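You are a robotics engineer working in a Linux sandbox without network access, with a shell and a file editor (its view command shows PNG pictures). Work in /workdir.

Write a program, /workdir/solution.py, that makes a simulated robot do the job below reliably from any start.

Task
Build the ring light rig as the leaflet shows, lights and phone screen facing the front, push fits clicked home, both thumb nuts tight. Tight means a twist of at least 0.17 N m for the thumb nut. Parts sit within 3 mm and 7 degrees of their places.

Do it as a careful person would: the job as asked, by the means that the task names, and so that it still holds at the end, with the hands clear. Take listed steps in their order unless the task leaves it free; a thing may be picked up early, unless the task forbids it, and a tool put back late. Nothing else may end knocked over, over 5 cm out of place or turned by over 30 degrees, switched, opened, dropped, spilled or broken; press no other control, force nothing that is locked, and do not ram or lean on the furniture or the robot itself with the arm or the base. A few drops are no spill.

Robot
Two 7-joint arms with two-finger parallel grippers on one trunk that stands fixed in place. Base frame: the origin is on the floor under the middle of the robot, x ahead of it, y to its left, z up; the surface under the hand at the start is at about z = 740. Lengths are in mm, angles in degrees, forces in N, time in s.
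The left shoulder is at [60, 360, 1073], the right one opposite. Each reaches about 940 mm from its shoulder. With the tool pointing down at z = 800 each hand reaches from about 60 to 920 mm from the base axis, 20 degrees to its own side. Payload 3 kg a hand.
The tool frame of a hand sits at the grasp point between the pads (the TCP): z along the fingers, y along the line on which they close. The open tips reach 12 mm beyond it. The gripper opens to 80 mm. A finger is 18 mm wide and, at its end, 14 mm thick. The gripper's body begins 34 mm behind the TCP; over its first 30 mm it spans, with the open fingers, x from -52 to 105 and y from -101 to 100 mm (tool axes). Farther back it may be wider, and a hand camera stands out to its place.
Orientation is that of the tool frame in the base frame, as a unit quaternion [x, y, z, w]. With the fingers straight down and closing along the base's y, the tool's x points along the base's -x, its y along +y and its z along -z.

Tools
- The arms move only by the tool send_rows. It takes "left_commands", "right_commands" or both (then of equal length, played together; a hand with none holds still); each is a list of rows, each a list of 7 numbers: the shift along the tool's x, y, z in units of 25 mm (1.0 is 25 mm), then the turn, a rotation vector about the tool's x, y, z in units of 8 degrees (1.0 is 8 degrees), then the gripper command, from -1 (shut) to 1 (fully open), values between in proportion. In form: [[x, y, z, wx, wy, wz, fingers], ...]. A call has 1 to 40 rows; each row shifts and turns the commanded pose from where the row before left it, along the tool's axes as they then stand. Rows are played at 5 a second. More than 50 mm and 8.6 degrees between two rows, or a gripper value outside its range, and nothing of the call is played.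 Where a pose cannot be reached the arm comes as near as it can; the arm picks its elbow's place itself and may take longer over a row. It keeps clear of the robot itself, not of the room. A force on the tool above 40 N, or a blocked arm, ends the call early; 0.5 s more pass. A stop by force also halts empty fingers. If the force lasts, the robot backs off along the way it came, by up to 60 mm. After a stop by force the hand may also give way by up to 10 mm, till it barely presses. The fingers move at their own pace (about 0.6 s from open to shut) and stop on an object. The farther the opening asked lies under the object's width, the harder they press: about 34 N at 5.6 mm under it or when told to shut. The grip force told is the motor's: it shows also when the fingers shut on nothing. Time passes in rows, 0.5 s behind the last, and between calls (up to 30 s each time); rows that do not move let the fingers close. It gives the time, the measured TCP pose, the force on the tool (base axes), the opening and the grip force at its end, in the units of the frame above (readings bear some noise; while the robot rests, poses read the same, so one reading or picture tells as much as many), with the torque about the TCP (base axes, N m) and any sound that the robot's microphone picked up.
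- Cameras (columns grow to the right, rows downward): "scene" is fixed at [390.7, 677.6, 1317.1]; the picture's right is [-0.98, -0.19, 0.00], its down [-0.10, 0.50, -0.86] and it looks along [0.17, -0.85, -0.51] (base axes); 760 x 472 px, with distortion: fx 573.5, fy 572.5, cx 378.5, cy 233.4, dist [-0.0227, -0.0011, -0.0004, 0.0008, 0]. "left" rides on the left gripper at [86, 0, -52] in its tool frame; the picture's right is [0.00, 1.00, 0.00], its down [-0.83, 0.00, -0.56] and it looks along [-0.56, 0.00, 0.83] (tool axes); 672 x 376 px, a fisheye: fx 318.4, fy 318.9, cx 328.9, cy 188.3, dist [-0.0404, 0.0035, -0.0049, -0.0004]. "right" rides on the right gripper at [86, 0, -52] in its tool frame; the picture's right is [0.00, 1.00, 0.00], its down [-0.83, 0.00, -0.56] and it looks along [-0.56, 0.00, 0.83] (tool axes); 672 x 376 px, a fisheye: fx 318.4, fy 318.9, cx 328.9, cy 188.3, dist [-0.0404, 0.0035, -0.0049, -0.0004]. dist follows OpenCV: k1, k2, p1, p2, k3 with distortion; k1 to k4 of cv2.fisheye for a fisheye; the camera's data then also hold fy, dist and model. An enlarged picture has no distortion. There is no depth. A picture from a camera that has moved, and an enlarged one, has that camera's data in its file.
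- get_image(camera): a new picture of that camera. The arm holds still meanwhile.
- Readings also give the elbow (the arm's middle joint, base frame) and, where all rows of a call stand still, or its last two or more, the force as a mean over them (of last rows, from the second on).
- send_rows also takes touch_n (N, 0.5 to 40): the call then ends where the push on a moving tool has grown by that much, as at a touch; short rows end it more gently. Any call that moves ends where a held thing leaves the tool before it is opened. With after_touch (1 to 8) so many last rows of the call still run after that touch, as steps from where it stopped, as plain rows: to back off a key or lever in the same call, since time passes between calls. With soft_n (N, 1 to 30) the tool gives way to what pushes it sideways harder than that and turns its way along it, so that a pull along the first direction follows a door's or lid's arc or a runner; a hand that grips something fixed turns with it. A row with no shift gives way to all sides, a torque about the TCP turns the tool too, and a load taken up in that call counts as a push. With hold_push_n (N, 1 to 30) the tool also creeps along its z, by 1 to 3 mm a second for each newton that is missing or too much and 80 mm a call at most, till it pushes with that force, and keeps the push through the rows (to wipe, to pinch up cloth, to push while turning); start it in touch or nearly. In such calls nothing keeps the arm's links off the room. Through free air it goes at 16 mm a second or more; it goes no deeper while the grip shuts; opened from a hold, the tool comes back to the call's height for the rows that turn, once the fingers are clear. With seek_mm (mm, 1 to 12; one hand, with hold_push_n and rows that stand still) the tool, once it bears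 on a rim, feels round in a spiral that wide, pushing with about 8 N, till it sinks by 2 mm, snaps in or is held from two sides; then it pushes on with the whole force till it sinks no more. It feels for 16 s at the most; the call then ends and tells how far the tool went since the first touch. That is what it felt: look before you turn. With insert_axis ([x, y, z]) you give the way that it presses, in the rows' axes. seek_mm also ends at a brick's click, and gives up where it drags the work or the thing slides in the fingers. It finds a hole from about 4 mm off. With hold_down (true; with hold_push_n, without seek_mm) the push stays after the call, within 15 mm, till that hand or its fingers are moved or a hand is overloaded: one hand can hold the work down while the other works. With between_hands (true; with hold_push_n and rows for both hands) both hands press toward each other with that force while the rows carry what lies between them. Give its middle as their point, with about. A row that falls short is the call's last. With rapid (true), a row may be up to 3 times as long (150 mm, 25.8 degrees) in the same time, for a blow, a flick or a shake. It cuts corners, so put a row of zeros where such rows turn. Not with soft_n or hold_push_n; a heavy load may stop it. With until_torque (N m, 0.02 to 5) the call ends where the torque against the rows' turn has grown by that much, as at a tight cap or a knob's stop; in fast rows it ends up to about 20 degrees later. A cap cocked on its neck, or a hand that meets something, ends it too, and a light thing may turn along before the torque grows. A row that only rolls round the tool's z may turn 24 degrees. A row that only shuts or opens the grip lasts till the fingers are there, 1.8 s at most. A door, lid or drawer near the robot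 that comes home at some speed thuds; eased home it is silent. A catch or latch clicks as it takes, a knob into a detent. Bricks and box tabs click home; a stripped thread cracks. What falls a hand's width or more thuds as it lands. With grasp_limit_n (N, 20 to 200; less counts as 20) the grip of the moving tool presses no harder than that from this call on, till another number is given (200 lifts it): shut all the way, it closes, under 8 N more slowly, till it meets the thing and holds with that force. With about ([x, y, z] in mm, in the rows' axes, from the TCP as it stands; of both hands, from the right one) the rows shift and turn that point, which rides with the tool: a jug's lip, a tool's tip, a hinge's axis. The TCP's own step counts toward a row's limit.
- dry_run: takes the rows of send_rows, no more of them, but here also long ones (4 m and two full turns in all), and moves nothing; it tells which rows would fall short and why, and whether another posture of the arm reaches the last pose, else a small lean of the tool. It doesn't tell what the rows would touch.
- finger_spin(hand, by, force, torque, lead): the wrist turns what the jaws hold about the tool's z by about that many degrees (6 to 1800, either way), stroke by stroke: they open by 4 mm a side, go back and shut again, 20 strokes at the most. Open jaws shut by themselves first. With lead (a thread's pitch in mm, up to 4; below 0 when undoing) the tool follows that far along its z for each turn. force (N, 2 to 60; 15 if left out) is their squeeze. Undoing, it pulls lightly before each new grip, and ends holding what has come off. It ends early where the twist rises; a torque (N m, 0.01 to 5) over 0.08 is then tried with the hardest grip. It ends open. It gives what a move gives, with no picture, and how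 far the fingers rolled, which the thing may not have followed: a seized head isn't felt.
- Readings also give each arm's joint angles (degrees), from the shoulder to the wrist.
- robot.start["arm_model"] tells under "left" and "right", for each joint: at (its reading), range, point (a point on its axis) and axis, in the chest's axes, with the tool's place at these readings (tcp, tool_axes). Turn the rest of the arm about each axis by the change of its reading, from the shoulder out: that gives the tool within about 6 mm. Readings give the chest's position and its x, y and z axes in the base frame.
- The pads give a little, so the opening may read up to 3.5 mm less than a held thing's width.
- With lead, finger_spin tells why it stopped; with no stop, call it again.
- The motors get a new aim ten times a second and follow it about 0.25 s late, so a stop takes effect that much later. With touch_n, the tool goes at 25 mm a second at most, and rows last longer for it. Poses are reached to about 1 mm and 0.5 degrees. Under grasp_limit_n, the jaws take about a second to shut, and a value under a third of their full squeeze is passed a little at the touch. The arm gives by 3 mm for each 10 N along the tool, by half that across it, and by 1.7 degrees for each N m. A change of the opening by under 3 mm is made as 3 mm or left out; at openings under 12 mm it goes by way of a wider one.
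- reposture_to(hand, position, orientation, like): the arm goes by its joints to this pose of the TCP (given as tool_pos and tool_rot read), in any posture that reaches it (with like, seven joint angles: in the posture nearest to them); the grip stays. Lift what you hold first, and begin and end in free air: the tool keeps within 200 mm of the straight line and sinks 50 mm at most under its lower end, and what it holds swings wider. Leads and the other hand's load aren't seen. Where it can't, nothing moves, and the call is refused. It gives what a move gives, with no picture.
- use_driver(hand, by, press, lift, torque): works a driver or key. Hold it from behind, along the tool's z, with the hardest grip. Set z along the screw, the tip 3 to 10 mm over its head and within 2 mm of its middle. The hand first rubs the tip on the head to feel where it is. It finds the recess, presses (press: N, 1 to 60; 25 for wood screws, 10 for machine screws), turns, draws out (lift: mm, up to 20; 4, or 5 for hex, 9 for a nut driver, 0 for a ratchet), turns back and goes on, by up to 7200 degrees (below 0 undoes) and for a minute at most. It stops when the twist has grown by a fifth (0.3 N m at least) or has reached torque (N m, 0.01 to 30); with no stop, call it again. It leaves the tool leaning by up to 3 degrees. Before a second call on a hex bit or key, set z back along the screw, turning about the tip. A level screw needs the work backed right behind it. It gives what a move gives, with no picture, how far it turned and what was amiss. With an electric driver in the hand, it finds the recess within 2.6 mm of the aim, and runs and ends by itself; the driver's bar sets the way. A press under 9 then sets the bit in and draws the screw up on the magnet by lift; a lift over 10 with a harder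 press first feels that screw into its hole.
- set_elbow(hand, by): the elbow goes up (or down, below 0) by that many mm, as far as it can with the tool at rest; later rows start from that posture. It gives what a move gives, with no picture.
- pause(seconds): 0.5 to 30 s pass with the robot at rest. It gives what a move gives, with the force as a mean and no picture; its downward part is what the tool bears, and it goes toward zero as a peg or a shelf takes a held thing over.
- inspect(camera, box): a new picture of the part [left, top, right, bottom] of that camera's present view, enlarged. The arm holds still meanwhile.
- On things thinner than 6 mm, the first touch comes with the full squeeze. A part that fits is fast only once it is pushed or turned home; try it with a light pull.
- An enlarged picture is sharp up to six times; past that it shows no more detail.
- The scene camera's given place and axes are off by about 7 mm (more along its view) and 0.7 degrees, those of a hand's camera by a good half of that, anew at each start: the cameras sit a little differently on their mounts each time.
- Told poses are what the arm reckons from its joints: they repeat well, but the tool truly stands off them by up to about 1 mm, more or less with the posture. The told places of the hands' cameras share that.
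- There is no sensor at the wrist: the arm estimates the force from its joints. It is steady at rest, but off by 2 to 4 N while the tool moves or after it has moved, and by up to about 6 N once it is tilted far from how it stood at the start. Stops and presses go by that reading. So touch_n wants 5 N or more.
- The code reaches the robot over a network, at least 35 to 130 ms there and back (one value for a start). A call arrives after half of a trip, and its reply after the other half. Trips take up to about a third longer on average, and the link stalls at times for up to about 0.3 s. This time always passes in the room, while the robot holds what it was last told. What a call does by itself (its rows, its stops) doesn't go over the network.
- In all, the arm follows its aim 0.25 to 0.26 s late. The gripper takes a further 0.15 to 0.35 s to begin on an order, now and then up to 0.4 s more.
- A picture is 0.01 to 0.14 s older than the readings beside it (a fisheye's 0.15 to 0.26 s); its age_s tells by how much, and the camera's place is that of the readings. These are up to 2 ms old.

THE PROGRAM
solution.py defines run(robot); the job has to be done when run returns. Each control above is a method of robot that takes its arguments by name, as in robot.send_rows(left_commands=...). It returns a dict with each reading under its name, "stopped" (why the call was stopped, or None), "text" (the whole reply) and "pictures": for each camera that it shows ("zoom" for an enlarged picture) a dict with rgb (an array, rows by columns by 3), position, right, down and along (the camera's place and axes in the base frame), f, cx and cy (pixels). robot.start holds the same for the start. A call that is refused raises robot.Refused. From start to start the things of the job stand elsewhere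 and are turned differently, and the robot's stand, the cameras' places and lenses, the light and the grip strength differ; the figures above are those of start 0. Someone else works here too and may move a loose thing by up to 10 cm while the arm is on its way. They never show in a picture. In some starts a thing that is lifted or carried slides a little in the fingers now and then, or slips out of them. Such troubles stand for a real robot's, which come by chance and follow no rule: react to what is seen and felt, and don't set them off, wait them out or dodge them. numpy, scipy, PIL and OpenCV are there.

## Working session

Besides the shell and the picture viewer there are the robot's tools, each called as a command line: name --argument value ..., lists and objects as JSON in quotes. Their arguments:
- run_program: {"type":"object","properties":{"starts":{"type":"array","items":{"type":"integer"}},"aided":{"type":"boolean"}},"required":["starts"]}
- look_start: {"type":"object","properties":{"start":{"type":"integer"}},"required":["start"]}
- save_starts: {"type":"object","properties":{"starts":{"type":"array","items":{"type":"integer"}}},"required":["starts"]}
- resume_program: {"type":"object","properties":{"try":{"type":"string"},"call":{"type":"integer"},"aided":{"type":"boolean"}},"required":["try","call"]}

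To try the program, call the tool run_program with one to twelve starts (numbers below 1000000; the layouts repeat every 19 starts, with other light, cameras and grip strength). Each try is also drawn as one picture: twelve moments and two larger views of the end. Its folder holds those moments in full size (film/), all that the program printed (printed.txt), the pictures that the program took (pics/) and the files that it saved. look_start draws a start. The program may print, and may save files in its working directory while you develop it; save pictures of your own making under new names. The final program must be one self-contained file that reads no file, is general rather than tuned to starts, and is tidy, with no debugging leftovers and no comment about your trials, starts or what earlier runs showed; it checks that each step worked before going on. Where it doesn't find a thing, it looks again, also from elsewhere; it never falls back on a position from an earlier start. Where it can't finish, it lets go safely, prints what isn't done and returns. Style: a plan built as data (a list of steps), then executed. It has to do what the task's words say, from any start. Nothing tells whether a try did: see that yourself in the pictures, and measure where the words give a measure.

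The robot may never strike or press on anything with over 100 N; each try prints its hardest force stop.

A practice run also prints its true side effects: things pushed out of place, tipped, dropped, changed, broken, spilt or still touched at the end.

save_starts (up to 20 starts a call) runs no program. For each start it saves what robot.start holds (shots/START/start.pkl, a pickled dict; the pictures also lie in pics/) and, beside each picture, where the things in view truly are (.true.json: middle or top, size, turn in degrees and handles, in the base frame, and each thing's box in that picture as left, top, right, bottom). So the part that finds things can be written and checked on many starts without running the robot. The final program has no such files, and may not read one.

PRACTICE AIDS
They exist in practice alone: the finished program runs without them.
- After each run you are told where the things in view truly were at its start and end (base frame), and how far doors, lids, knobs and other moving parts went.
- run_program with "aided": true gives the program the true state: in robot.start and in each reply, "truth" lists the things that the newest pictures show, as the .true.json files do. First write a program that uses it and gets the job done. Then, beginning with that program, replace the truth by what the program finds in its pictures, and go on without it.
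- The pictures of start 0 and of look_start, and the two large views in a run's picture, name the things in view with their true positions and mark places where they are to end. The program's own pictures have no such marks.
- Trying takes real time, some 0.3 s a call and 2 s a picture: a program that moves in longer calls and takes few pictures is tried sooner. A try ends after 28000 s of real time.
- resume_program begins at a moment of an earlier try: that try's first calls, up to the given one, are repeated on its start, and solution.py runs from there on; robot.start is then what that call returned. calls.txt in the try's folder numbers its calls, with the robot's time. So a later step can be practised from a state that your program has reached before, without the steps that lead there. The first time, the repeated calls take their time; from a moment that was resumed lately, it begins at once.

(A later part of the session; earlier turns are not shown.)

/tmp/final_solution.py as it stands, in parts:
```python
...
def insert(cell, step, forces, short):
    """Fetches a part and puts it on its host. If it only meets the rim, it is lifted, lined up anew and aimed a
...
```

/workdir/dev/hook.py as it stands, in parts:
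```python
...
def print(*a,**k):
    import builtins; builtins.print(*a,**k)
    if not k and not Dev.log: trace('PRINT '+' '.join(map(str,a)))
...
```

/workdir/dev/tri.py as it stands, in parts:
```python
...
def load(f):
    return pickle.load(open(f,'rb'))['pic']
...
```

```bash
cd /workdir && cat src/60_planning.py
```

```text
# ---------------------------------------------------------------------------------------------
# Planning ways through the air
# ---------------------------------------------------------------------------------------------

MARGIN = 22.0


def freedom(arm, q):
    """For each posture how far the arm and its load are from everything else, up to a little over MARGIN."""
    cell, tools = arm.cell, arm.model.forward(q)
    hand, least = hand_balls(tools, arm.width), np.inf
    if arm.load:
        points = apply(tools @ inverse(arm.grasp), arm.load.kind.outer_points)
        hand = joined(hand, (points, np.zeros(points.shape[1])))
        least = points[..., 0].mean(1) - cell.table[0, 0]
    balls = joined(arm.model.balls(q), hand)
    gaps = [cell.room(*balls, [arm.load], MARGIN + 5), above_table(*balls), before_robot(*hand),
            ball_gap(*balls, arm.other.balls()) - 10]
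    return np.minimum(least, np.min(gaps, 0))


def leg_is_clear(arm, a, b, free_a, free_b):
    """Whether the arm may turn its joints evenly from a to b; near a tight end less room will do."""
    rough = arm.balls(np.linspace(a, b, 9))[0]
    length = np.linalg.norm(np.diff(rough, axis=0), axis=2).max(1).sum()
    share = np.linspace(0, 1, 3 + int(length / 18))[1:-1]
    needed = np.minimum(MARGIN - 4, np.minimum(free_a + 0.1 * share * length, free_b + 0.1 * (1 - share) * length) - 4)
    q = a + np.outer(share, b - a)
    return all(np.all(freedom(arm, q[k::4]) >= needed[k::4]) for k in range(min(4, len(q))))


def way_points(arm, start, goal, count):
    """Postures above and behind two others, and so many more at random between them."""
    rng = arm.cell.rng
    near = np.array(list(itertools.product((0, 1), (0, 25, 50, 80, 120, 160, 220, 300), (0, 0.25, -1))))
    share, lift, inward = np.vstack([near, rng.uniform((0, 20, 0), (1, 320, 0.4), (count, 3))]).T
    seeds = start + np.outer(share, goal - start)
    tools = arm.model.forward(seeds)
    tools[inward < 0] = tools[inward < 0] @ shift(z=-70)
    tools[:, :2, 3] += np.maximum(inward, 0)[:, None] * ((400, arm.model.shoulder[1]) - tools[:, :2, 3])
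    tools[-count:, :2, 3] += rng.normal(0, count, (count, 2)) * rng.random((count, 1))
    tools[:, 2, 3] = np.minimum(tools[:, 2, 3] + lift, 1280)
    return arm.model.solve(tools, seeds, 14, relax=0.0)[0]


def find_way(arm, goal, effort):
    """The postures by which the arm gets to the goal soonest, keeping a load low; or None."""
    q = np.vstack([arm.joints, goal, way_points(arm, arm.joints, goal, 60 * effort)])
    free = freedom(arm, q)
    if free[1] < 2:
        return None
    keep = (free >= MARGIN) | (np.arange(len(q)) < 2)
    q, free = q[keep], free[keep]
    height = arm.model.forward(q)[:, 2, 3] - TABLE
    cost = (1 + cdist(q, q) / 60) * (1 + np.maximum.outer(height, height) / (150 if arm.load else 1500))
    clear = set()
    for _ in range(150 * effort ** 2):
        total, before = dijkstra(cost, indices=0, return_predecessors=True)
        if np.isinf(total[1]):
            return None
        way = [1]
        while way[0]:
            way.insert(0, before[way[0]])
        for a, b in zip(way, way[1:]):
            if (a, b) not in clear and not leg_is_clear(arm, q[a], q[b], free[a], free[b]):
                cost[a, b] = cost[b, a] = np.inf
                break
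            clear.add((a, b))
        else:
            return q[way]
    return None


def stages(arm, a, b):
    """The postures up to b that keep each of the robot's own moves close to a straight line."""
    path = arm.model.forward(np.linspace(a, b, 9))[:, :3, 3]
    bulge = np.linalg.norm(path - np.linspace(path[0], path[-1], 9), axis=1).max()
    if bulge < 100 and path[:, 2].min() > path[[0, -1], 2].min() - 25 and np.abs(b - a).max() < 150:
        return [b]
    return stages(arm, a, (a + b) / 2) + stages(arm, (a + b) / 2, b)


def reach_for(arm, goal, q, tries=2):
    """Takes the tool to the goal, in a posture like q, if a way there is clear of everything; tells whether."""
    q = arm.model.solve(goal[None], q, 12, relax=0.0)[0][0]
    if max(apart(arm.tool, goal)) < 1.5 and np.abs(q - arm.joints).max() < 25:
        return True
    for effort in range(1, tries + 1):
        way = find_way(arm, q, effort)
        if way is not None:
            for via in [stage for a, b in zip(way, way[1:]) for stage in stages(arm, a, b)][:-1]:
                arm.reposture(arm.model.forward(via)[0], via)
            arm.reposture(goal, q)
            return True
    return False


def make_way_to(arm, goal, q):
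    """Like reach_for, but the other hand makes room if it has to; this one first, if it boxes that in."""
    if reach_for(arm, goal, q, tries=1):
        return True
    if not arm.other.load and not park(arm.other, tries=2) and park(arm):
        park(arm.other)
    return reach_for(arm, goal, q, tries=4)


def travel(arm, goal, q):
    if not make_way_to(arm, goal, q):
        raise Trouble(f"the {arm.side} arm finds no clear way")


def park(arm, tries=4):
    """Takes a hand up and out to its own side; tells whether it got there."""
    goal = pose((380, 1.3 * arm.model.shoulder[1], 1120), axes(-Z, Y))
    return reach_for(arm, goal, arm.model.postures([goal])[0][0], tries)


# ---------------------------------------------------------------------------------------------
# Choosing grasps
# ---------------------------------------------------------------------------------------------

Holds = namedtuple("Holds", "number grasp width place q cost")
Sweep = namedtuple("Sweep", "spare rise back rolls", defaults=[(0,)])
Task = namedtuple("Task", "thing goal sweep")
Route = namedtuple("Route", "cost arm hold")
Vantages = namedtuple("Vantages", "tool camera q cost")
Exchange = namedtuple("Exchange", "cost at grasp width giver_q taker_q")
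PICKING, LAYING = Sweep(spare=16, rise=40, back=70), Sweep(spare=12, rise=35, back=60)
PRESSING = Sweep(spare=0, rise=40, back=0)
HANDOVER, AWKWARD, LAYING_ANEW = 6.0, 7.5, 30.0


def sweep_poses(tools, sweep):
    """Where a sweep takes the tool: rolled, drawn back, and risen."""
    return ([tools @ turn(Z, roll) for roll in sweep.rolls] + [tools @ shift(z=-sweep.back * k / 3) for k in (1, 2, 3)]
            + [shift(z=sweep.rise * k / 2) @ tools for k in (1, 2)])


def holds(arm, thing, places, grasps, sweep, lenient=False):
    """The ways in which the arm can hold a thing at one of these places. The fingers must be able to open by
    sweep.spare there, and the hand to rise, to draw back and to roll as far as the sweep says."""
    cell, (place, number) = arm.cell, np.indices((len(places), len(grasps.poses))).reshape(2, -1)
    gap, most_strain = (0.0, 14) if lenient else (2.0, 8)
    tools = places[place] @ grasps.poses[number]
    tilt, slant = np.degrees(np.arccos(np.clip(-tools[:, 2, 2], -1, 1))), np.abs(tools[:, 2, 1])
    cost = grasps.costs[number] + (tilt / 55) ** 2 + 8 * slant * (1 - slant)
    found = Holds(number, grasps.poses[number], grasps.widths[number], places[place], tools, cost)
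    reach = np.linalg.norm(tools[:, :3, 3] - 207 * tools[:, :3, 2] - arm.model.shoulder, axis=1)
    found = pick_out(found, (tilt < 110) & (reach < 800))
    least = np.full(len(found.cost), 12.0)
    for k in range(len(sweep.rolls) + 5):
        swept = sweep_poses(found.place @ found.grasp, sweep)[k]
        centres, radii = hand_balls(swept, np.minimum(found.width + sweep.spare, 80))
        radii = radii + 4 * (radii > 11)
        keep = (above_table(centres, radii) > 0.85 * gap) & (before_robot(centres, radii) > 0)
        least[keep] = np.minimum(least[keep], cell.room(centres[keep], radii, [thing], 12))
        found, least = pick_out(found, keep & (least > gap)), least[keep & (least > gap)]
    q, strain = arm.model.postures(found.place @ found.grasp)
    found = pick_out(found._replace(q=q, cost=found.cost + strain + 2 * (1 - least / 12) ** 2), strain < most_strain)
    for k in {0, len(sweep.rolls) - 1, -3, -1}:
        q, reached = arm.model.solve(sweep_poses(found.place @ found.grasp, sweep)[k], found.q, 10, relax=0.0)
        balls = arm.model.balls(q)
        free = np.minimum(cell.room(*balls, [thing]), above_table(*balls))
        found = pick_out(found, reached & (free > 8 + 2 * gap) & (arm.model.strain(q) < most_strain + 1))
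    return pick_out(found, np.argsort(found.cost))


def best_per_grasp(found):
    """The cheapest hold of each grasp, in the order of their costs."""
    return pick_out(found, np.sort(np.unique(found.number, return_index=True)[1]))


def picks(arm, thing):
    """The holds by which the arm can lift a thing from where it lies; those that have failed cost more."""
    grasps, twins = thing.kind.grasps, thing.pose @ thing.kind.symmetry
    flat = np.abs((twins[:, None] @ grasps.poses)[..., 2, 1]) < 0.2
    found = holds(arm, thing, twins[flat.any(1)], pick_out(grasps, flat.any(0)), PICKING)
    tools, cost = found.place @ found.grasp, found.cost.copy()
    cost[np.abs(tools[:, 2, 1]) > 0.2] = np.inf
    cost += [3 * sum(alike(tool, [bad], 15) for bad in thing.bad_grasps) for tool in tools]
    found = found._replace(number=np.flatnonzero(flat.any(0))[found.number], cost=cost)
    return best_per_grasp(pick_out(found, np.argsort(cost)[:np.isfinite(cost).sum()]))


def puts(arm, task, grasps=None):
    """The holds by which the arm can put a task's thing at its goal: of these grasps, or of the one that it has."""
    places = task.goal @ task.thing.kind.symmetry
    return holds(arm, task.thing, places, grasps or present_grasp(arm), task.sweep, lenient=grasps is None)


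def present_grasp(arm):
    return Grasps(arm.grasp[None], np.array([arm.held_width]), np.zeros(1))


def exchange(giver, thing, grasp, width, wanted):
    """How a giver with this grasp can hand a thing over so that the taker has one of the wanted holds; or None."""
    taker, cell, rng = giver.other, giver.cell, np.random.default_rng(0)
    seconds = (thing.kind.symmetry[:, None] @ wanted.grasp).reshape(-1, 4, 4)
    widths, cost = np.tile(wanted.width, len(thing.kind.symmetry)), np.tile(wanted.cost, len(thing.kind.symmetry))
    given = joined(*[(centres[0], radii) for back in (0, 20, 40, 60)
                     for centres, radii in [hand_balls(grasp @ shift(z=-back), min(width + 10, 80))]])
    for back in (0, 20, 45):
        gap = ball_gap(*hand_balls(seconds @ shift(z=-back), np.minimum(widths + 14, 80)), given)
        seconds, widths, cost = seconds[gap > 3], widths[gap > 3], (cost + np.clip(1 - gap / 15, 0, 1))[gap > 3]
    if not len(cost):
        return None
    cost = cost + seconds[:, :3, 2] @ grasp[:3, 2]
    pair = rng.choice(np.argsort(cost)[:40], 6000)
    at = np.tile(np.eye(4), (len(pair), 1, 1))
    at[:, :3, :3] = Rotation.random(len(pair), rng).as_matrix()
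    at[:, :3, 3] = rng.uniform((cell.table[0, 0] + 70, -220, 860), (cell.table[0, 0] + 260, 220, 1100), (len(pair), 3))
    at = at @ shift(*-grasp[:3, 3])
    tools, toward = {giver: at @ grasp, taker: at @ seconds[pair]}, -np.sign(giver.model.shoulder[1])
    keep = np.all([(T[:, 2, 2] < 0.1) & (T[:, 0, 2] > -0.5) for T in tools.values()], 0)
    keep = np.flatnonzero(keep & (toward * (tools[giver][:, 1, 2] - tools[taker][:, 1, 2]) > 0.5))[:400]
    at, pair, total, q = at[keep], pair[keep], cost[pair[keep]] + at[keep, 2, 3] / 150 - 6, {}
    points = apply(at, thing.kind.outer_points)
    free = np.minimum(cell.room(points, np.zeros(points.shape[1]), [thing], 40), above_table(points, 0))
    for arm in tools:
        tools[arm] = tools[arm][keep]
        q[arm], strain = arm.model.postures(tools[arm])
        back, reached = arm.model.solve(tools[arm] @ shift(z=-70), q[arm], 10, relax=0.0)
        for balls in arm.balls(q[arm]), arm.balls(back):
            free = np.min([free, cell.room(*balls, [thing], 40), above_table(*balls)], 0)
        total = np.where(reached, total + strain, np.inf)
    for k in np.argsort(np.where(free > 30, total, np.inf))[:30]:
        arms = [arm.model.balls(q[arm][k]) for arm in (giver, taker)]
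        wholes = [(centres[0], radii) for arm in (taker, giver) for centres, radii in [arm.balls(q[arm][k][None])]]
        between = min(ball_gap(*links, whole)[0] for links, whole in zip(arms, wholes))
        if free[k] > 30 and total[k] < 30 and between > 40:
            return Exchange(total[k], at[k], seconds[pair[k]], widths[pair[k]], q[giver][k], q[taker][k])
    return None


def route(cell, task):
    """The cheapest way to get a task's thing to its goal: directly, by a handover or by laying it down anew."""
    best, options = Route(np.inf, None, None), {arm: picks(arm, task.thing) for arm in cell.arms}
    for arm, found in options.items():
        if len(found.cost) and found.cost[0] + LAYING_ANEW < best.cost:
            best = Route(found.cost[0] + LAYING_ANEW, arm, pick_out(found, 0))
    for arm, found in options.items():
        for first in range(0, len(found.cost), 24):
            some = pick_out(found, slice(first, first + 24))
            if some.cost[0] > best.cost - 0.3:
                break
            ends = puts(arm, task, Grasps(some.grasp, some.width, some.cost))
            if len(ends.cost) and ends.cost[0] < best.cost:
                best = Route(ends.cost[0], arm, pick_out(some, ends.number[0]))
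    for arm, found in options.items():
        if best.cost > HANDOVER + 3 and len(found.cost) and task.thing.kind.light:
            wanted, tried = best_per_grasp(puts(arm.other, task, task.thing.kind.grasps)), []
            for hold in (pick_out(found, k) for k in range(len(found.cost) * bool(len(wanted.cost)))):
                promising = hold.cost + wanted.cost[0] + HANDOVER < best.cost
                if promising and len(tried) < 10 and not alike(hold.grasp, tried, 25):
                    tried.append(hold.grasp)
                    meeting = exchange(arm, task.thing, hold.grasp, hold.width, wanted)
                    if meeting and hold.cost + meeting.cost + HANDOVER < best.cost:
                        best = Route(hold.cost + meeting.cost + HANDOVER, arm, hold)
    return best


def alike(T, others, within):
    """Whether one of the other poses is within so many mm and degrees of this one."""
    return any(max(apart(T, other)) < within for other in others)


def free_spots(cell, thing, turned, wish):
    """Poses on the table, turned in one of these ways, at which the thing is clear of all else; those near the
    wished position and with room about them come first."""
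    spots = np.mgrid[tuple(slice(low, high, 15) for low, high in cell.table.T)].reshape(2, -1).T
    spots = np.array([shift(x, y, TABLE) for x, y in spots[np.argsort(np.linalg.norm(spots - wish, axis=1))[:2000]]])
    poses = (spots[:, None] @ turned).reshape(-1, 4, 4)
    points = thing.kind.outer_points[::2]
    poses = poses[inside(cell.table, apply(poses, points), 15).all(1)]
    room = np.concatenate([cell.room(apply(part, points), np.zeros(len(points)), [thing], 40)
                           for part in np.array_split(poses, 1 + len(poses) // 1000)])
    cost = np.linalg.norm(poses[:, :2, 3] - wish, axis=1) / 100 + 3 * (1 - room / 40) ** 2
    return poses[room > 12][np.argsort(cost[room > 12])]


def vantages(eye, focus, elevations, distances, ahead=()):
    """The poses from which a free hand's camera faces the focus, its present one among them if it does. They keep
    clear of the other arm, also when that goes on to the tool poses ahead."""
    cell, worker = eye.cell, eye.other
    centres, radii = worker.balls(worker.model.solve(np.array([worker.tool, *ahead]), worker.joints, 10, relax=0.0)[0])
    busy = centres.reshape(-1, 3), np.tile(radii, len(centres))
    tools = [eye.tool] * bool(angle_between(apply(inverse(eye.tool @ CAMERA), focus), Z) < 18)
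    for azimuth, elevation, far in itertools.product(range(0, 360, 20), elevations, distances):
        outward = (turn(Z, azimuth) @ turn(Y, -elevation))[:3, 0]
        camera = pose(focus + far * outward, axes(-outward, Z))
        tools += [camera @ turn(Z, roll) @ inverse(CAMERA) for roll in (0, 50, -50, 100, -100, 180)]
    tools = np.array(tools)
    hand = hand_balls(tools, eye.width)
    gaps = [cell.room(*hand, enough=40), above_table(*hand), before_robot(*hand), ball_gap(*hand, busy) - 20]
    tools = tools[np.min(gaps, 0) > 30]
    q, strain = eye.model.postures(tools)
    links = eye.model.balls(q)
    free = np.min([cell.room(*links, enough=40), above_table(*links), ball_gap(*links, busy) - 20], 0)
    found = Vantages(tools, (tools @ CAMERA)[:, :3, 3], q, strain + np.linalg.norm(q - eye.joints, axis=1) / 150)
    return pick_out(found, (free > 30) & np.isfinite(strain))


def take_up(eye, found, cost):
    """Takes a camera to the cheapest of some vantages that it can get to."""
    cost = found.cost + cost
    for _ in range(min(6, len(cost))):
        best = np.argmin(cost)
        if reach_for(eye, found.tool[best], found.q[best]):
            return
        cost = cost + 5 * (np.linalg.norm(found.q - found.q[best], axis=1) < 70)
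    raise Trouble(f"the {eye.side} camera finds no place to look from")


def blindness(eye, found, focus, subjects):
    """For each of some vantages a cost that grows the less it shows of these things near the focus."""
    cameras, which = np.unique(found.camera.round(), axis=0, return_inverse=True)
    busy, shapes, cost = eye.other.balls(), eye.cell.shapes(), 0
    for thing in subjects:
        points = apply(thing.pose, thing.kind.hull.skin + thing.kind.hull.skin_normal)
        points = points[np.argsort(np.linalg.norm(points - focus, axis=1))[:300]]
        points = points[::max(1, len(points) // 40)]
        seen = np.array([in_sight(points, camera, busy, shapes).mean() for camera in cameras])
        cost -= 1.5 * np.log(0.01 + seen[which])
    return cost


def watch(eye, focus, subjects, ahead=()):
    """Takes a free hand's camera to where it sees these things near the focus, from another side than the other
    hand's camera does."""
    found = vantages(eye, focus, (12, 28, 48), (220, 320, 450), ahead)
    first = unit((eye.other.tool @ CAMERA)[:3, 3] - focus)
    cost = np.linalg.norm(found.camera - focus, axis=1) / 200 + 1 / (1.01 - (unit(found.camera - focus) @ first) ** 2)
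    take_up(eye, found, cost + blindness(eye, found, focus, subjects))
```

```bash
cd /workdir && cat > solution.py <<'E'
import pickle
def run(robot):
    s = robot.start
    for k in ("clock", "right_tool_pos", "right_tool_rot", "right_joint angles", "right_grip_width", "text"):
        print(k, s.get(k))
    r = robot.get_image(camera="scene")
    r2 = robot.get_image(camera="right")
    pickle.dump((dict(s), r.get("truth"), r2.get("truth")), open("probe.pkl", "wb"))
E
cat dev/build.py; sed -n 1,40p dev/mock.py; grep -n "outer_points" src/*.py | head
```

```text
"""build.py final | dev [stop=K] [resume=runs/xxx/stateK.pkl] [extra=file] [raw=0]"""
import sys,glob,re,pickle,base64,zlib
opt=dict(a.split('=') for a in sys.argv[2:])
s=''.join(open(f).read() for f in sorted(glob.glob('/workdir/src/*.py')))
if sys.argv[1]=='final':
    s=''.join(l for l in s.splitlines(True) if not l.rstrip().endswith('# dev'))
else:
    s+='\n\n'+open('/workdir/dev/hook.py').read()
    if 'stop' in opt: s+=f"Dev.stop={opt['stop']}\n"
    if 'raw' in opt: s+=f"Dev.raw={opt['raw']}\n"
    if 'resume' in opt:
        b=open(opt['resume'],'rb').read(); print('resume at call',pickle.loads(b)['calls'])
        s+=f"Dev.resume=pickle.loads(zlib.decompress(base64.b64decode({base64.b64encode(zlib.compress(b))!r})))\n"
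    if 'extra' in opt: s+=open(opt['extra']).read()
compile(s,'solution','exec'); open('/workdir/solution.py','w').write(s); print(len(s.splitlines()),'lines')
"""mock.py N|statefile... [-v]: kinematic dry run of the whole plan from a state after the survey; perception is stubbed"""
import os,sys,types,time
os.makedirs('/tmp/mock',exist_ok=True); sys.path.insert(0,'/workdir/dev')
import lib
from lib import *
G=lib.__dict__
exec(open('/workdir/dev/hook.py').read(),G); Dev=G['Dev']; os.chdir('/tmp/mock'); Dev.log=sys.stdout
VERB='-v' in sys.argv
class Robot:
    class Refused(Exception): pass
    def __init__(s,st):
        s.start=st; s.rd={k:v for k,v in st.items() if k not in('pictures','truth')}; s.K={h:Kinematics(st,h) for h in SIDES}; s.n=0; s.reps=0; s.cell=None
    def put(s,h,T,q):
        q,ok=s.K[h].solve(T[None],q,20,relax=0.0)
        if not ok[0]: print('  !! unreachable',h,T[:3,3])
        s.rd[h+'_tool_pos']=T[:3,3].tolist(); s.rd[h+'_tool_rot']=Rotation.from_matrix(T[:3,:3]).as_quat().tolist(); s.rd[h+'_joint angles']=q[0].tolist()
    def out(s,dt,**k): s.n+=1; s.rd['clock']+=dt; return {**s.rd,'stopped':None,'text':'','heard':None,**k}
    def reposture_to(s,hand,position,orientation,like):
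        s.reps+=1; s.put(hand,pose(position,Rotation.from_quat(orientation).as_matrix()),np.array(like)); return s.out(3)
    def pause(s,seconds): return s.out(seconds)
    def finger_spin(s,**k): return s.out(10,stopped='torque asked')
    def send_rows(s,touch_n=None,seek_mm=None,**k):
        more={}
        for h in SIDES:
            rows=k.get(h+'_commands')
            if rows:
                T=pose(s.rd[h+'_tool_pos'],Rotation.from_quat(s.rd[h+'_tool_rot']).as_matrix()); arm=s.cell.arms[SIDES.index(h)]
                for r in rows:
                    N=T@from_twist(np.r_[np.array(r[:3])*25,np.array(r[3:6])*8])
                    if touch_n and arm.load and (N@inverse(arm.grasp))[2,3]<Robot.floor: more=dict(stopped='touch',heard='snap' if touch_n>25 else None); break
                    T=N
                s.put(h,T,np.array(s.rd[h+'_joint angles'])); w=(rows[-1][6]+1)*40; held=Robot.width.get(h,0)
                s.rd[h+'_grip_width']=max(w,held); s.rd[h+'_finger_force']=30*(w<held); n=len(rows)
                if w>held+3: Robot.width[h]=0
                if not arm.load and (w==0 or (touch_n or 0)>15): more['heard']='snap'
        return s.out(0.6+0.2*n,**more)
Robot.width={}
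_take=Arm.take
def take(self,thing,grasp,width): Robot.width[self.side]=width-1; _take(self,thing,grasp,width)
Arm.take=take
src/20_parts.py:59:    def outer_points(self):
src/60_planning.py:13:        points = apply(tools @ inverse(arm.grasp), arm.load.kind.outer_points)
src/60_planning.py:217:    points = apply(at, thing.kind.outer_points)
src/60_planning.py:273:    points = thing.kind.outer_points[::2]
src/70_skills.py:30:    points, middle = apply(thing.pose, thing.kind.outer_points), apply(thing.pose, thing.kind.weight_at)
src/70_skills.py:202:    way = apply(np.array([shift(z=z) @ task.goal for z in (0, 25, 50)]), task.thing.kind.outer_points)
```

resume_program --try "035_start120" --call 550 --aided true

```text
start 120: the program ran to its end; ended at 1222 s after 2 calls; force stops 0; side effects: rl ring is still touched; picture: runs/039_start120/film.png
truly, at the start (base frame, mm): weighted base middle [511.0, -158.0, 761.0], turned 79.0 degrees; cross bar middle [690.0, 64.0, 756.0], turned 89.0 degrees; microphone holder middle [463.0, 141.0, 756.0], turned 7.0 degrees; fill light middle [363.0, 167.0, 766.0], turned -99.0 degrees; pink phone middle [592.0, -354.0, 823.0], turned -95.0 degrees; square column middle [492.0, -310.0, 802.0], turned -69.0 degrees; thumb nut middle [346.0, -192.0, 748.0], turned 120.0 degrees; thumb nut middle [346.0, -266.0, 748.0], turned 35.0 degrees; microphone middle [361.0, -59.0, 751.0], turned -145.0 degrees; foam windshield middle [556.0, 23.0, 758.0], turned 168.0 degrees; ring light middle [567.0, -500.0, 752.0], turned -90.0 degrees; phone cradle middle [396.0, -432.0, 753.0], turned 122.0 degrees; phone rest middle [592.0, -354.0, 755.0], turned -95.0 degrees
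truly, at the end (base frame, mm): weighted base middle [564.0, -166.0, 761.0], turned -120.0 degrees; cross bar middle [552.0, -159.0, 866.0], turned -120.0 degrees; microphone holder middle [623.0, -86.0, 878.0], turned -120.0 degrees; fill light middle [521.0, -262.0, 888.0], turned -120.0 degrees; pink phone middle [592.0, -354.0, 823.0], turned -95.0 degrees; square column middle [573.0, -171.0, 822.0], turned -30.0 degrees; thumb nut middle [538.0, -232.0, 876.0], turned 111.0 degrees; thumb nut middle [608.0, -111.0, 876.0], turned 41.0 degrees; microphone middle [636.0, -64.0, 904.0], turned -59.0 degrees; foam windshield middle [636.0, -64.0, 936.0], turned -61.0 degrees; ring light middle [568.0, -499.0, 943.0], turned -90.0 degrees; phone cradle middle [396.0, -432.0, 753.0], turned 122.0 degrees; phone rest middle [592.0, -354.0, 755.0], turned -95.0 degrees; leaflet middle [896.0, -152.0, 873.0], turned -90.0 degrees
clock 1222.3
right_tool_pos [647.8, -500.5, 944.2]
right_tool_rot [0.708, -0.706, 0.0, 0.003]
right_joint angles [-16.9, 18.1, 3.7, 114.0, -1.9, 48.0, -102.2]
right_grip_width 25.6
text clock: 1222.3
left_tool_pos: [379.8, 467.8, 1120.0]
left_tool_rot: [0.0, 1.0, -0.001, 0.0]
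left_ft_force: [0.8, 1.9, -0.3]
left_moment: [-0.04, 0.03, 0.11]
left_grip_width: 59.8
left_finger_force: 0.0
left_joint angles: [-16.2, -40.3, -2.1, 148.2, -1.3, 72.1, -17.4]
left_elbow: [-75.9, 323.0, 1367.2]
right_tool_pos: [647.8, -500.5, 944.2]
right_tool_rot: [0.708, -0.706, 0.0, 0.003]
right_ft_force: [-0.7, 0.6, 0.2]
right_moment: [0.18, -0.1, -0.09]
right_grip_width: 25.6
right_finger_force: 41.5
right_joint angles: [-16.9, 18.1, 3.7, 114.0, -1.9, 48.0, -102.2]
right_elbow: [229.9, -406.0, 1348.0]
chest position: [0.1, -0.0, 1073.1]
chest axes: [[1.0, -0.0001, -0.0001], [0.0001, 1.0, 0.0001], [0.0001, -0.0001, 1.0]]
```

resume_program --try "035_start120" --call 551 --aided true

```text
start 120: the program ran to its end; ended at 1226 s after 2 calls; force stops 0; side effects: rl ring is still touched; picture: runs/040_start120/film.png
truly, at the start (base frame, mm): weighted base middle [511.0, -158.0, 761.0], turned 79.0 degrees; cross bar middle [690.0, 64.0, 756.0], turned 89.0 degrees; microphone holder middle [463.0, 141.0, 756.0], turned 7.0 degrees; fill light middle [363.0, 167.0, 766.0], turned -99.0 degrees; pink phone middle [592.0, -354.0, 823.0], turned -95.0 degrees; square column middle [492.0, -310.0, 802.0], turned -69.0 degrees; thumb nut middle [346.0, -192.0, 748.0], turned 120.0 degrees; thumb nut middle [346.0, -266.0, 748.0], turned 35.0 degrees; microphone middle [361.0, -59.0, 751.0], turned -145.0 degrees; foam windshield middle [556.0, 23.0, 758.0], turned 168.0 degrees; ring light middle [567.0, -500.0, 752.0], turned -90.0 degrees; phone cradle middle [396.0, -432.0, 753.0], turned 122.0 degrees; phone rest middle [592.0, -354.0, 755.0], turned -95.0 degrees
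truly, at the end (base frame, mm): weighted base middle [536.0, -159.0, 761.0], turned -147.0 degrees; cross bar middle [528.0, -147.0, 866.0], turned -146.0 degrees; microphone holder middle [624.0, -112.0, 878.0], turned -146.0 degrees; fill light middle [455.0, -225.0, 888.0], turned -146.0 degrees; pink phone middle [592.0, -354.0, 823.0], turned -95.0 degrees; square column middle [542.0, -167.0, 822.0], turned -57.0 degrees; thumb nut middle [483.0, -206.0, 876.0], turned 85.0 degrees; thumb nut middle [600.0, -128.0, 876.0], turned 14.0 degrees; microphone middle [645.0, -98.0, 904.0], turned -85.0 degrees; foam windshield middle [645.0, -98.0, 936.0], turned -87.0 degrees; ring light middle [453.0, -174.0, 1008.0], turned -124.0 degrees; phone cradle middle [396.0, -432.0, 753.0], turned 122.0 degrees; phone rest middle [592.0, -354.0, 755.0], turned -95.0 degrees; leaflet middle [896.0, -152.0, 873.0], turned -90.0 degrees
clock 1225.6
right_tool_pos [516.7, -173.3, 1055.5]
right_tool_rot [-0.522, 0.712, -0.463, -0.075]
right_joint angles [18.7, -0.2, 21.6, 128.3, -55.3, 78.6, -6.7]
right_grip_width 25.6
text clock: 1225.6
left_tool_pos: [379.9, 468.2, 1119.9]
left_tool_rot: [0.0, 1.0, -0.001, 0.0]
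left_ft_force: [-0.2, 2.0, -1.1]
left_moment: [-0.09, -0.08, 0.08]
left_grip_width: 59.8
left_finger_force: 0.0
left_joint angles: [-16.2, -40.2, -2.1, 148.2, -1.3, 72.0, -17.4]
left_elbow: [-75.9, 323.0, 1368.2]
right_tool_pos: [516.7, -173.3, 1055.5]
right_tool_rot: [-0.522, 0.712, -0.463, -0.075]
right_ft_force: [0.4, -0.1, 1.4]
right_moment: [0.2, 0.0, -0.22]
right_grip_width: 25.6
right_finger_force: 41.5
right_joint angles: [18.7, -0.2, 21.6, 128.3, -55.3, 78.6, -6.7]
right_elbow: [121.9, -307.0, 1389.0]
chest position: [-0.0, 0.2, 1073.1]
chest axes: [[1.0, 0.0, 0.0], [0.0, 1.0, -0.0001], [0.0, 0.0001, 1.0]]
```

```bash
cd /workdir && cp /tmp/final_solution.py solution.py && md5sum solution.py && ls runs | tail -3 && ls runs/039_start120 runs/040_start120; cat src/20_parts.py
```

```text
c8eccc69ad253c8ecd0b148077df849e  solution.py
038_start120
039_start120
040_start120
runs/039_start120:
calls.txt
film
film.png
pics
printed.txt
probe.pkl
solution.py

runs/040_start120:
calls.txt
film
film.png
pics
printed.txt
probe.pkl
solution.py
# ---------------------------------------------------------------------------------------------
# The parts. Each has its own frame: z up and the front toward -y, as it sits in the finished rig
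# ---------------------------------------------------------------------------------------------

Pinch = namedtuple("Pinch", "centre across width cost", defaults=[0.0])
Grasps = namedtuple("Grasps", "poses widths costs")
Wheel = namedtuple("Wheel", "rim feature spins")


class Kind:
    """What is known of a kind of thing: its shape, into how many equal turns about z it is symmetric,
    where the fingers may pinch it, and a hull to keep clear of. A wheel is round but for one small feature."""

    def __init__(self, shape, turns=1, pinches=(), hull=None, rests=None, yaws=range(0, 360, 15),
                 wheel=None, soft=False, light=True):
        self.shape, self.hull, self.pinches, self.yaws, self.wheel = shape, hull or shape, pinches, yaws, wheel
        self.symmetry = np.array([turn(Z, 360 * k / turns) for k in range(turns)])
        self.round = turns > 4
        self.weight_at, self.soft, self.light = shape.skin.mean(0), soft, light
        if rests is not None:
            self.rests = rests

    def twin(self, T, near):
        """Of the poses that its symmetry makes the same as T, the one that is turned most like `near`."""
        twins = T @ self.symmetry
        return twins[np.argmax(np.sum(twins[:, :3, :3] * near[:3, :3], (1, 2)))]

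    @cached_property
    def rests(self):
        """The poses in which it can lie still on the plane z = 0."""
        hull, found = ConvexHull(self.shape.points), []
        for plane in hull.equations[np.argsort(-(hull.equations[:, :3] @ self.weight_at + hull.equations[:, 3]))]:
            alike = lambda d: (abs(angle_between(d, Z) - angle_between(plane[:3], Z)) if self.round else
                               min(angle_between(S[:3, :3] @ d, plane[:3]) for S in self.symmetry)) < 12
            down = np.array([0, np.hypot(*plane[:2]), plane[2]]) if self.round else plane[:3]
            T = shift(z=-plane[3]) @ align(down, -Z)
            points, weight = apply(T, self.shape.points), apply(T, self.weight_at)
            foot = ConvexHull(points[points[:, 2] < 0.6, :2]).equations
            inset = -np.max(foot[:, :2] @ weight[:2] + foot[:, 2])
            if inset > (0 if self.round else 0.1 * weight[2]) and not any(alike(d) for d, _ in found):
                found.append((plane[:3], T))
        return [T for _, T in found]

    @cached_property
    def grasps(self):
        """Tool poses in the thing's frame (but for its symmetry) in which the hand is clear of it."""
        found = []
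        for pinch in self.pinches:
            across = unit(pinch.across)
            first = unit(np.cross(across, np.cross(Z if abs(across[2]) < 0.99 else X, across)))
            for lean, side, back in itertools.product(range(0, 360, 15), (1, -1), (0, 3, 6, 9)):
                T = pose(pinch.centre, axes(turn(across, lean)[:3, :3] @ first, side * across)) @ shift(z=-back)
                found.append((T, pinch.width, pinch.cost + 0.1 * back))
        grasps = Grasps(*map(np.array, zip(*found)))
        centres, radii = hand_balls(grasps.poses, np.minimum(grasps.widths + 8, 80))
        return pick_out(grasps, clearance(centres, radii, [(self.hull, np.eye(4))], 2) > 0.5)

    @cached_property
    def outer_points(self):
        """A few hundred points that stand for it when it is carried."""
        corners = np.unique(np.round(self.hull.points / 3), axis=0, return_index=True)[1]
        return np.vstack([self.hull.points[corners], self.hull.skin[::max(1, len(self.hull.skin) // 250)]])


def pick_out(table, rows):
    """These rows of a tuple of equally long arrays."""
    return type(table)(*(column[rows] for column in table))


def square_mark(half, z, facing):
    return level(outline(half, half), z), facing * Z


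def round_mark(radius, z, facing, x=0.0):
    return level(circle(radius), z, x), facing * Z


def base():
    slab = Solid([level(outline(90 - inset, 70 - inset, 24.5 - inset, 4), z) for inset, z in
                  [(1.5, 0), (0, 1.5), (0, 18.5), (1.5, 20)]], "iron", crease=70)
    text = box((-40, 40), (-61, -43), (20, 20.02), "print")
    shape = Shape([slab, peg(8, (20, 42), "steel", y=10), text], step=4)
    return Kind(shape, rests=[np.eye(4)], light=False, pinches=[Pinch((0, 10, 34), X, 16), Pinch((0, 10, 34), Y, 16)])


def column():
    shape = Shape([box((-12, 12), (-12, 12), (0, 90), "steel"), peg(7, (90, 124), "steel")], [square_mark(9, 0, -1)])
    return Kind(shape, turns=4, pinches=[
        Pinch((0, 0, 105), X, 14), Pinch((0, 0, 74), X, 24, 0.2), Pinch((0, 0, 45), X, 24, 0.4)])


def bar():
    solids = [box((-145, 145), (-18, 18), (0, 12), "grey"), box((-14, 14), (-66, -18), (0, 12), "grey"),
              peg(7, (12, 30), "steel", y=-52)]
    solids += [lathe([(2.7, 12), (2.7, 31)], "steel", x=x, n=12) for x in (-70, 70)]
    solids += [box((95 * s, 145 * s), (15 * t, 18 * t), (12, 16), "grey") for s in (-1, 1) for t in (-1, 1)]
    pinches = [Pinch((s * x, 0, 7), Y, 36, cost) for s in (-1, 1) for x, cost in [(28, 0), (48, 0.5), (110, 3)]]
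    return Kind(Shape(solids, [square_mark(7.3, 12, 1), square_mark(7.3, 0, -1)], step=3),
                pinches=pinches + [Pinch((0, -33, 7), X, 28, 0.6), Pinch((0, 8, 6), Z, 12, 3)])


def holder():
    shape = Shape([box((-75, 14), (-14, 14), (0, 6), "red"), lathe([(15.2, 6), (15.2, 32)], "red", x=-56)],
                  [square_mark(3.55, 6, 1), square_mark(3.55, 0, -1), round_mark(11.6, 32, 1, -56)])
    return Kind(shape, pinches=[
        Pinch((-56, 0, 19), Y, 30), Pinch((-56, 0, 20), X, 30, 0.5), Pinch((-18, 0, 4), Y, 28, 2),
        Pinch((-14, 0, 3), Z, 6, 1), Pinch((-56, 0, 16), Z, 32, 1)])


def fill_light():
    solids = [box((-14, 74.5), (-14, 14), (0, 6), "black"), box((35.5, 81.5), (-13, 13), (6, 52), "black", 1.6),
              box((37.5, 79.5), (-13.1, -13), (8.5, 49), "print")]
    return Kind(Shape(solids, [square_mark(3.55, 6, 1), square_mark(3.55, 0, -1)]), pinches=[
        Pinch((50, 0, 36), Y, 26), Pinch((68, 0, 36), Y, 26, 0.4), Pinch((58.5, 0, 32), X, 46, 0.8),
        Pinch((56, 0, 26), Z, 52, 1), Pinch((14, 0, 3), Z, 6, 1.5)])


def thumb_nut():
    shape = Shape([lathe([(7.8, 0), (7.8, 4)], "yellow"), lathe([(13.3, 4), (13.3, 16)], "yellow")],
                  [round_mark(3.3, 16, 1), round_mark(4.1, 0, -1)])
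    return Kind(shape, turns=12, pinches=[Pinch((0, 0, 12), X, 25), Pinch((7, 0, 8), Z, 16, 1)])


def microphone():
    shape = Shape([lathe([(9.7, 0), (10.9, 1.2), (10.9, 46)], "black", crease=60),
                   lathe([(10.9, 46), (10.9, 68), (8.5, 71)], "steel", crease=70)])
    return Kind(shape, turns=12, pinches=[
        Pinch((0, 0, 52), X, 22), Pinch((0, 0, 43), X, 22, 0.1), Pinch((0, 0, 15), X, 22, 0.5),
        Pinch((0, 0, 35.5), Z, 71, 2)])


def foam():
    shape = Shape([lathe([(18.9, 0), (18.9, 26), (18.2, 34), (15, 40), (10.5, 44), (4, 46)], "yellow", crease=70)],
                  [round_mark(13, 0, -1)])
    return Kind(shape, turns=12, soft=True, pinches=[Pinch((0, 0, 22), X, 38), Pinch((0, 0, 14), X, 38, 0.3)])


def ring_light():
    def band(n, layers):
        spokes = circle(1, n)
        pieces = [np.array([a * 53.2, a * 79.3, b * 79.3, b * 53.2]) + (0, 105.7)
                  for a, b in zip(spokes, np.roll(spokes, 1, 0))]
        return [Solid([upright(piece, y) for y in ys], colour) for piece in pieces for ys, colour in layers]

    stem = box((-12, 12), (-12, 12), (0, 32), "black")
    shape = Shape([stem] + band(32, [((-4, 12), "black"), ((-12, -4), "white")]), [square_mark(8.4, 0, -1)], step=4)
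    pinches = []
    for spoke in circle(1, 12):
        outward = np.array([spoke[0], 0, spoke[1]])
        centre = 66 * outward + (0, 0, 105.7)
        cost = abs(centre[0]) / 40 + centre[2] / 300
        pinches += [Pinch(centre, outward, 26, cost), Pinch(centre, Y, 24, cost)]
    rim = band(16, [((-12, 12), "black")])
    spins = np.array([shift(z=105.7) @ turn(Y, angle) @ shift(z=-105.7) for angle in range(0, 360, 5)])
    return Kind(shape, pinches=pinches, hull=Shape([stem] + rim, step=4),
                wheel=Wheel(Shape(rim, step=8), Kind(Shape([stem], step=4)), spins))


def cradle():
    shape = Shape([box((-14, 14), (-14, 14), (0, 20), "blue"), box((-39.5, 39.5), (-9, 9), (20, 54), "blue")],
                  [square_mark(8.4, 0, -1), (level(outline(36.5, 6), 54), Z)])
    return Kind(shape, turns=2, pinches=[
        Pinch((0, -3, 7), X, 28), Pinch((0, 3, 7), X, 28), Pinch((0, 0, 10), Y, 28, 0.3), Pinch((0, 0, 40), Y, 18),
        Pinch((27, 0, 40), Y, 18, 0.8), Pinch((27, 0, 37), Z, 34, 1)])


def phone():
    solids = [box((-35, 35), (-4.5, 4.5), (0, 142), "pink", 2), box((-32, 32), (-4.6, -4.5), (3.5, 138), "black")]
    kind = Kind(Shape(solids, [(upright(circle(3, 12) + (0, 133), -4.7), -Y)], step=3), pinches=[
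        Pinch((0, 0, 128), Y, 9), Pinch((0, 0, 120), X, 70, 0.5), Pinch((0, 0, 85), X, 70, 0.5),
        Pinch((0, 0, 14), Y, 9, 1), Pinch((22, 0, 85), Y, 9, 1), Pinch((-22, 0, 85), Y, 9, 1)])
    kind.rests = [shift(z=12), shift(z=4.5) @ turn(X, -90), shift(z=4.5) @ turn(X, 90)]
    return kind


def phone_rest():
    solids = [box((-50, 50), (-30, 30), (0, 12), "wood"), box((-44, 44), (-13, 13), (12, 30), "wood")]
    return Kind(Shape(solids, step=3), rests=[np.eye(4)])


def leaflet():
    prism = lambda side, colour: Solid([[(x, y, z) for y, z in side] for x in (-210, 210)], colour)
    sheet, stand = [(-96, 0), (-95, 0), (57, 265), (56, 265)], [(-95, 0), (96, 0), (57, 265)]
    return Kind(Shape([prism(sheet, "paper")], step=8), rests=[np.eye(4)], yaws=range(-135, -44, 15),
                hull=Shape([prism(sheet, "paper"), prism(stand, "paper")], step=20))
```

```bash
cd /workdir && cat dev/lib.py | head -30; cat > /tmp/clr.py <<'E'
import sys,pickle; sys.path.insert(0,'/workdir/dev')
from lib import *
a,ta,ta2=pickle.load(open('/workdir/runs/039_start120/probe.pkl','rb'))
b,tb,tb2=pickle.load(open('/workdir/runs/040_start120/probe.pkl','rb'))
print([k for k in a])
for t in (ta or [])+(ta2 or [])+(tb or []):
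    if 'ring' in t['name'] or 'fill' in t['name']: print({k:v for k,v in t.items() if k!='box'})
E
python3 /tmp/clr.py; cat src/80_plan.py
```

```text
import glob,pickle,sys,time,json,os
sys.path.insert(0,'/workdir/dev')
from mont import mont
for _f in sorted(glob.glob('/workdir/src/*.py')): exec(compile(open(_f).read(),_f,'exec'))
np.set_printoptions(precision=2,suppress=True,linewidth=170)
TN={'weighted base':'base','cross bar':'bar','microphone holder':'holder','fill light':'fill_light','pink phone':'phone','square column':'column','thumb nut':'thumb_nut','microphone':'microphone','foam windshield':'foam','ring light':'ring_light','phone cradle':'cradle','phone rest':'phone_rest','leaflet':'leaflet'}
def true_pose(t,kind):
    n=TN[t['name']]; R=turn(Z,t['yaw'])
    R={'ring_light':R@turn(X,-90),'cradle':R@turn(X,98),'microphone':R@turn(Z,180)@turn(Y,90),'foam':R@turn(Z,180)@turn(Y,88)}.get(n,R) if t['tilt']>45 else R
    return pose(t['centre'])@R@shift(*-kind.shape.middle)
def overlay(view,items,scale=1,col=(0,255,0)):
    im=cv2.resize(view.image[...,::-1].astype(np.uint8),None,fx=scale,fy=scale,interpolation=cv2.INTER_CUBIC).copy()
    for i,(sh,T) in enumerate(items):
        idx=view.visible_edges(sh,T,[(s,t) for j,(s,t) in enumerate(items) if j!=i])
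        for u in view.project(apply(T,sh.edge[idx])):
            cv2.circle(im,tuple(((u+0.5)*scale*16-8).astype(int)),12,col,-1,cv2.LINE_AA,4)
    return im
def load_survey(n,run='011'):
    out,truth=pickle.load(open(f'/workdir/runs/{run}_start{n}/survey.pkl','rb'))
    st=out[0][2]; K={h:Kinematics(st,h) for h in('left','right')}; views=[]
    for side,pic,rd in out:
        balls=[]
        for h in K:
            q=np.array([rd[h+'_joint angles']]); T=pose(rd[h+'_tool_pos'],Rotation.from_quat(rd[h+'_tool_rot']).as_matrix())
            c,r=joined(K[h].balls(q),hand_balls(T,rd[h+'_grip_width'])); balls.append((c[0],r))
        v=View(pic,side,np.eye(4),joined(*balls)); views.append(v)
    T=[]
    for t in truth:
        if not any(t['name']==u['name'] and np.abs(np.subtract(t['centre'],u['centre'])).max()<5 for u in T): T.append(t)
    return st,views,T
['stopped', 'text', 'clock', 'left_tool_pos', 'left_tool_rot', 'left_ft_force', 'left_moment', 'left_grip_width', 'left_finger_force', 'left_joint angles', 'left_elbow', 'right_tool_pos', 'right_tool_rot', 'right_ft_force', 'right_moment', 'right_grip_width', 'right_finger_force', 'right_joint angles', 'right_elbow', 'chest position', 'chest axes', 'truth', 'pictures', 'arm_model']
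{'name': 'fill light', 'centre': [521.0, -262.0, 888.0], 'size': [95.0, 28.0, 52.0], 'yaw': -120.0, 'tilt': 0, 'foot_top_z': [862.0, 914.0]}
{'name': 'ring light', 'centre': [568.0, -499.0, 942.0], 'size': [157.0, 24.0, 184.0], 'yaw': -90.0, 'tilt': 90, 'foot_top_z': [930.0, 954.0]}
{'name': 'fill light', 'centre': [521.0, -262.0, 888.0], 'size': [95.0, 28.0, 52.0], 'yaw': -120.0, 'tilt': 0, 'foot_top_z': [862.0, 914.0]}
{'name': 'ring light', 'centre': [568.0, -499.0, 943.0], 'size': [157.0, 24.0, 184.0], 'yaw': -90.0, 'tilt': 90, 'foot_top_z': [930.0, 955.0]}
{'name': 'fill light', 'centre': [455.0, -225.0, 888.0], 'size': [95.0, 28.0, 52.0], 'yaw': -146.0, 'tilt': 0, 'foot_top_z': [862.0, 914.0]}
{'name': 'ring light', 'centre': [453.0, -174.0, 1008.0], 'size': [157.0, 24.0, 184.0], 'yaw': -124.0, 'tilt': 54, 'foot_top_z': [901.0, 1115.0]}
# ---------------------------------------------------------------------------------------------
# The plan
# ---------------------------------------------------------------------------------------------

# All things, in the order in which they are searched for.
THINGS = [("base", base), ("leaflet", leaflet), ("ring light", ring_light), ("cross bar", bar), ("phone", phone),
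          ("microphone holder", holder), ("phone cradle", cradle), ("fill light", fill_light),
          ("microphone", microphone), ("foam windshield", foam), ("first thumb nut", thumb_nut),
          ("second thumb nut", thumb_nut), ("column", column), ("phone rest", phone_rest)]

# A part goes on its host, at `seat` in the host's frame, coming straight down over the last `depth` mm.
Step = namedtuple("Step", "skill part host seat depth", defaults=[None, None, None])
PLAN = [
    Step(explore, "table"),
    Step(stand, "base"),
    Step(make_room, "loose parts"),
    Step(push_on, "column", "base", (0, 10, 20), 22),
    Step(set_on, "cross bar", "column", (0, 0, 90), 34),
    Step(set_on, "microphone holder", "cross bar", (-70, 0, 12), 19),
    Step(set_on, "fill light", "cross bar", (70, 0, 12), 19),
    Step(start_on, "first thumb nut", "cross bar", (70, 0, 18), 13),
    Step(screw_on, "second thumb nut", "cross bar", (-70, 0, 18), 13),
    Step(tighten, "first thumb nut"),
    Step(push_on, "microphone", "microphone holder", (-56, 0, 6), 26),
    Step(slip_on, "foam windshield", "microphone", (0, 0, 45), 26),
    Step(push_on, "ring light", "column", (0, 0, 102), 22),
    Step(clamp_on, "phone cradle", "cross bar", (0, -52, 12), 18),
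    Step(ease_on, "phone", "phone cradle", (0, 0, 26), 28),
    Step(withdraw, "hands clear"),
]
TRIES = 8


def attempt(cell, step, tries):
    """One more try at a step, from clear of the rig once two have failed; tells whether it has worked. If something
    is lost or has fallen, that is looked for first."""
    try:
        for arm in 2 * cell.arms:
            if tries > 1 and not arm.load:
                park(arm)
        if (cell.missing() or cell.thudded) and not cell.unexplored:
            look_around(cell)
        empty_hands(cell, but=step.part)
        step.skill(cell, step)
        return True
    except (Trouble, ValueError) as trouble:  # the second is a computation that an odd picture has upset
        if not isinstance(trouble, Trouble): import traceback; print("CRASH", traceback.format_exc())  # dev
        print(f"{step.part}: {trouble}")
        return False


def carry_out(cell, plan):
    """Works through the plan, going back to a step whose part has come off again; gives the steps that are not done.
    A step that keeps failing ends the work, unless its part is on the rig all the same."""
    done, tries = [], Counter()
    on_rig = lambda step: any(thing.name == step.part for thing in cell.rig())
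    done += [step for step in plan if trace_skip(cell, step)]  # dev
    while True:
        todo = [step for step in plan if step not in done]
        step = next((step for step in todo if tries[step] < TRIES or not on_rig(step)), None)
        if step is None or tries[step] == TRIES:
            return todo
        if trace_step(cell, step, tries[step]): return todo  # dev
        if attempt(cell, step, tries[step]):
            done.append(step)
        tries[step] += 1
        done = [step for step in done if on_rig(step) or step.part not in cell.things]


def run(robot):
    cell = Cell(robot, {name: Thing(name, kind()) for name, kind in THINGS})
    todo = carry_out(cell, PLAN)
    if todo:
        clear_hands(cell)
    print("Not done: " + ", ".join(dict.fromkeys(step.part for step in todo)) if todo else "The rig is built.")
```

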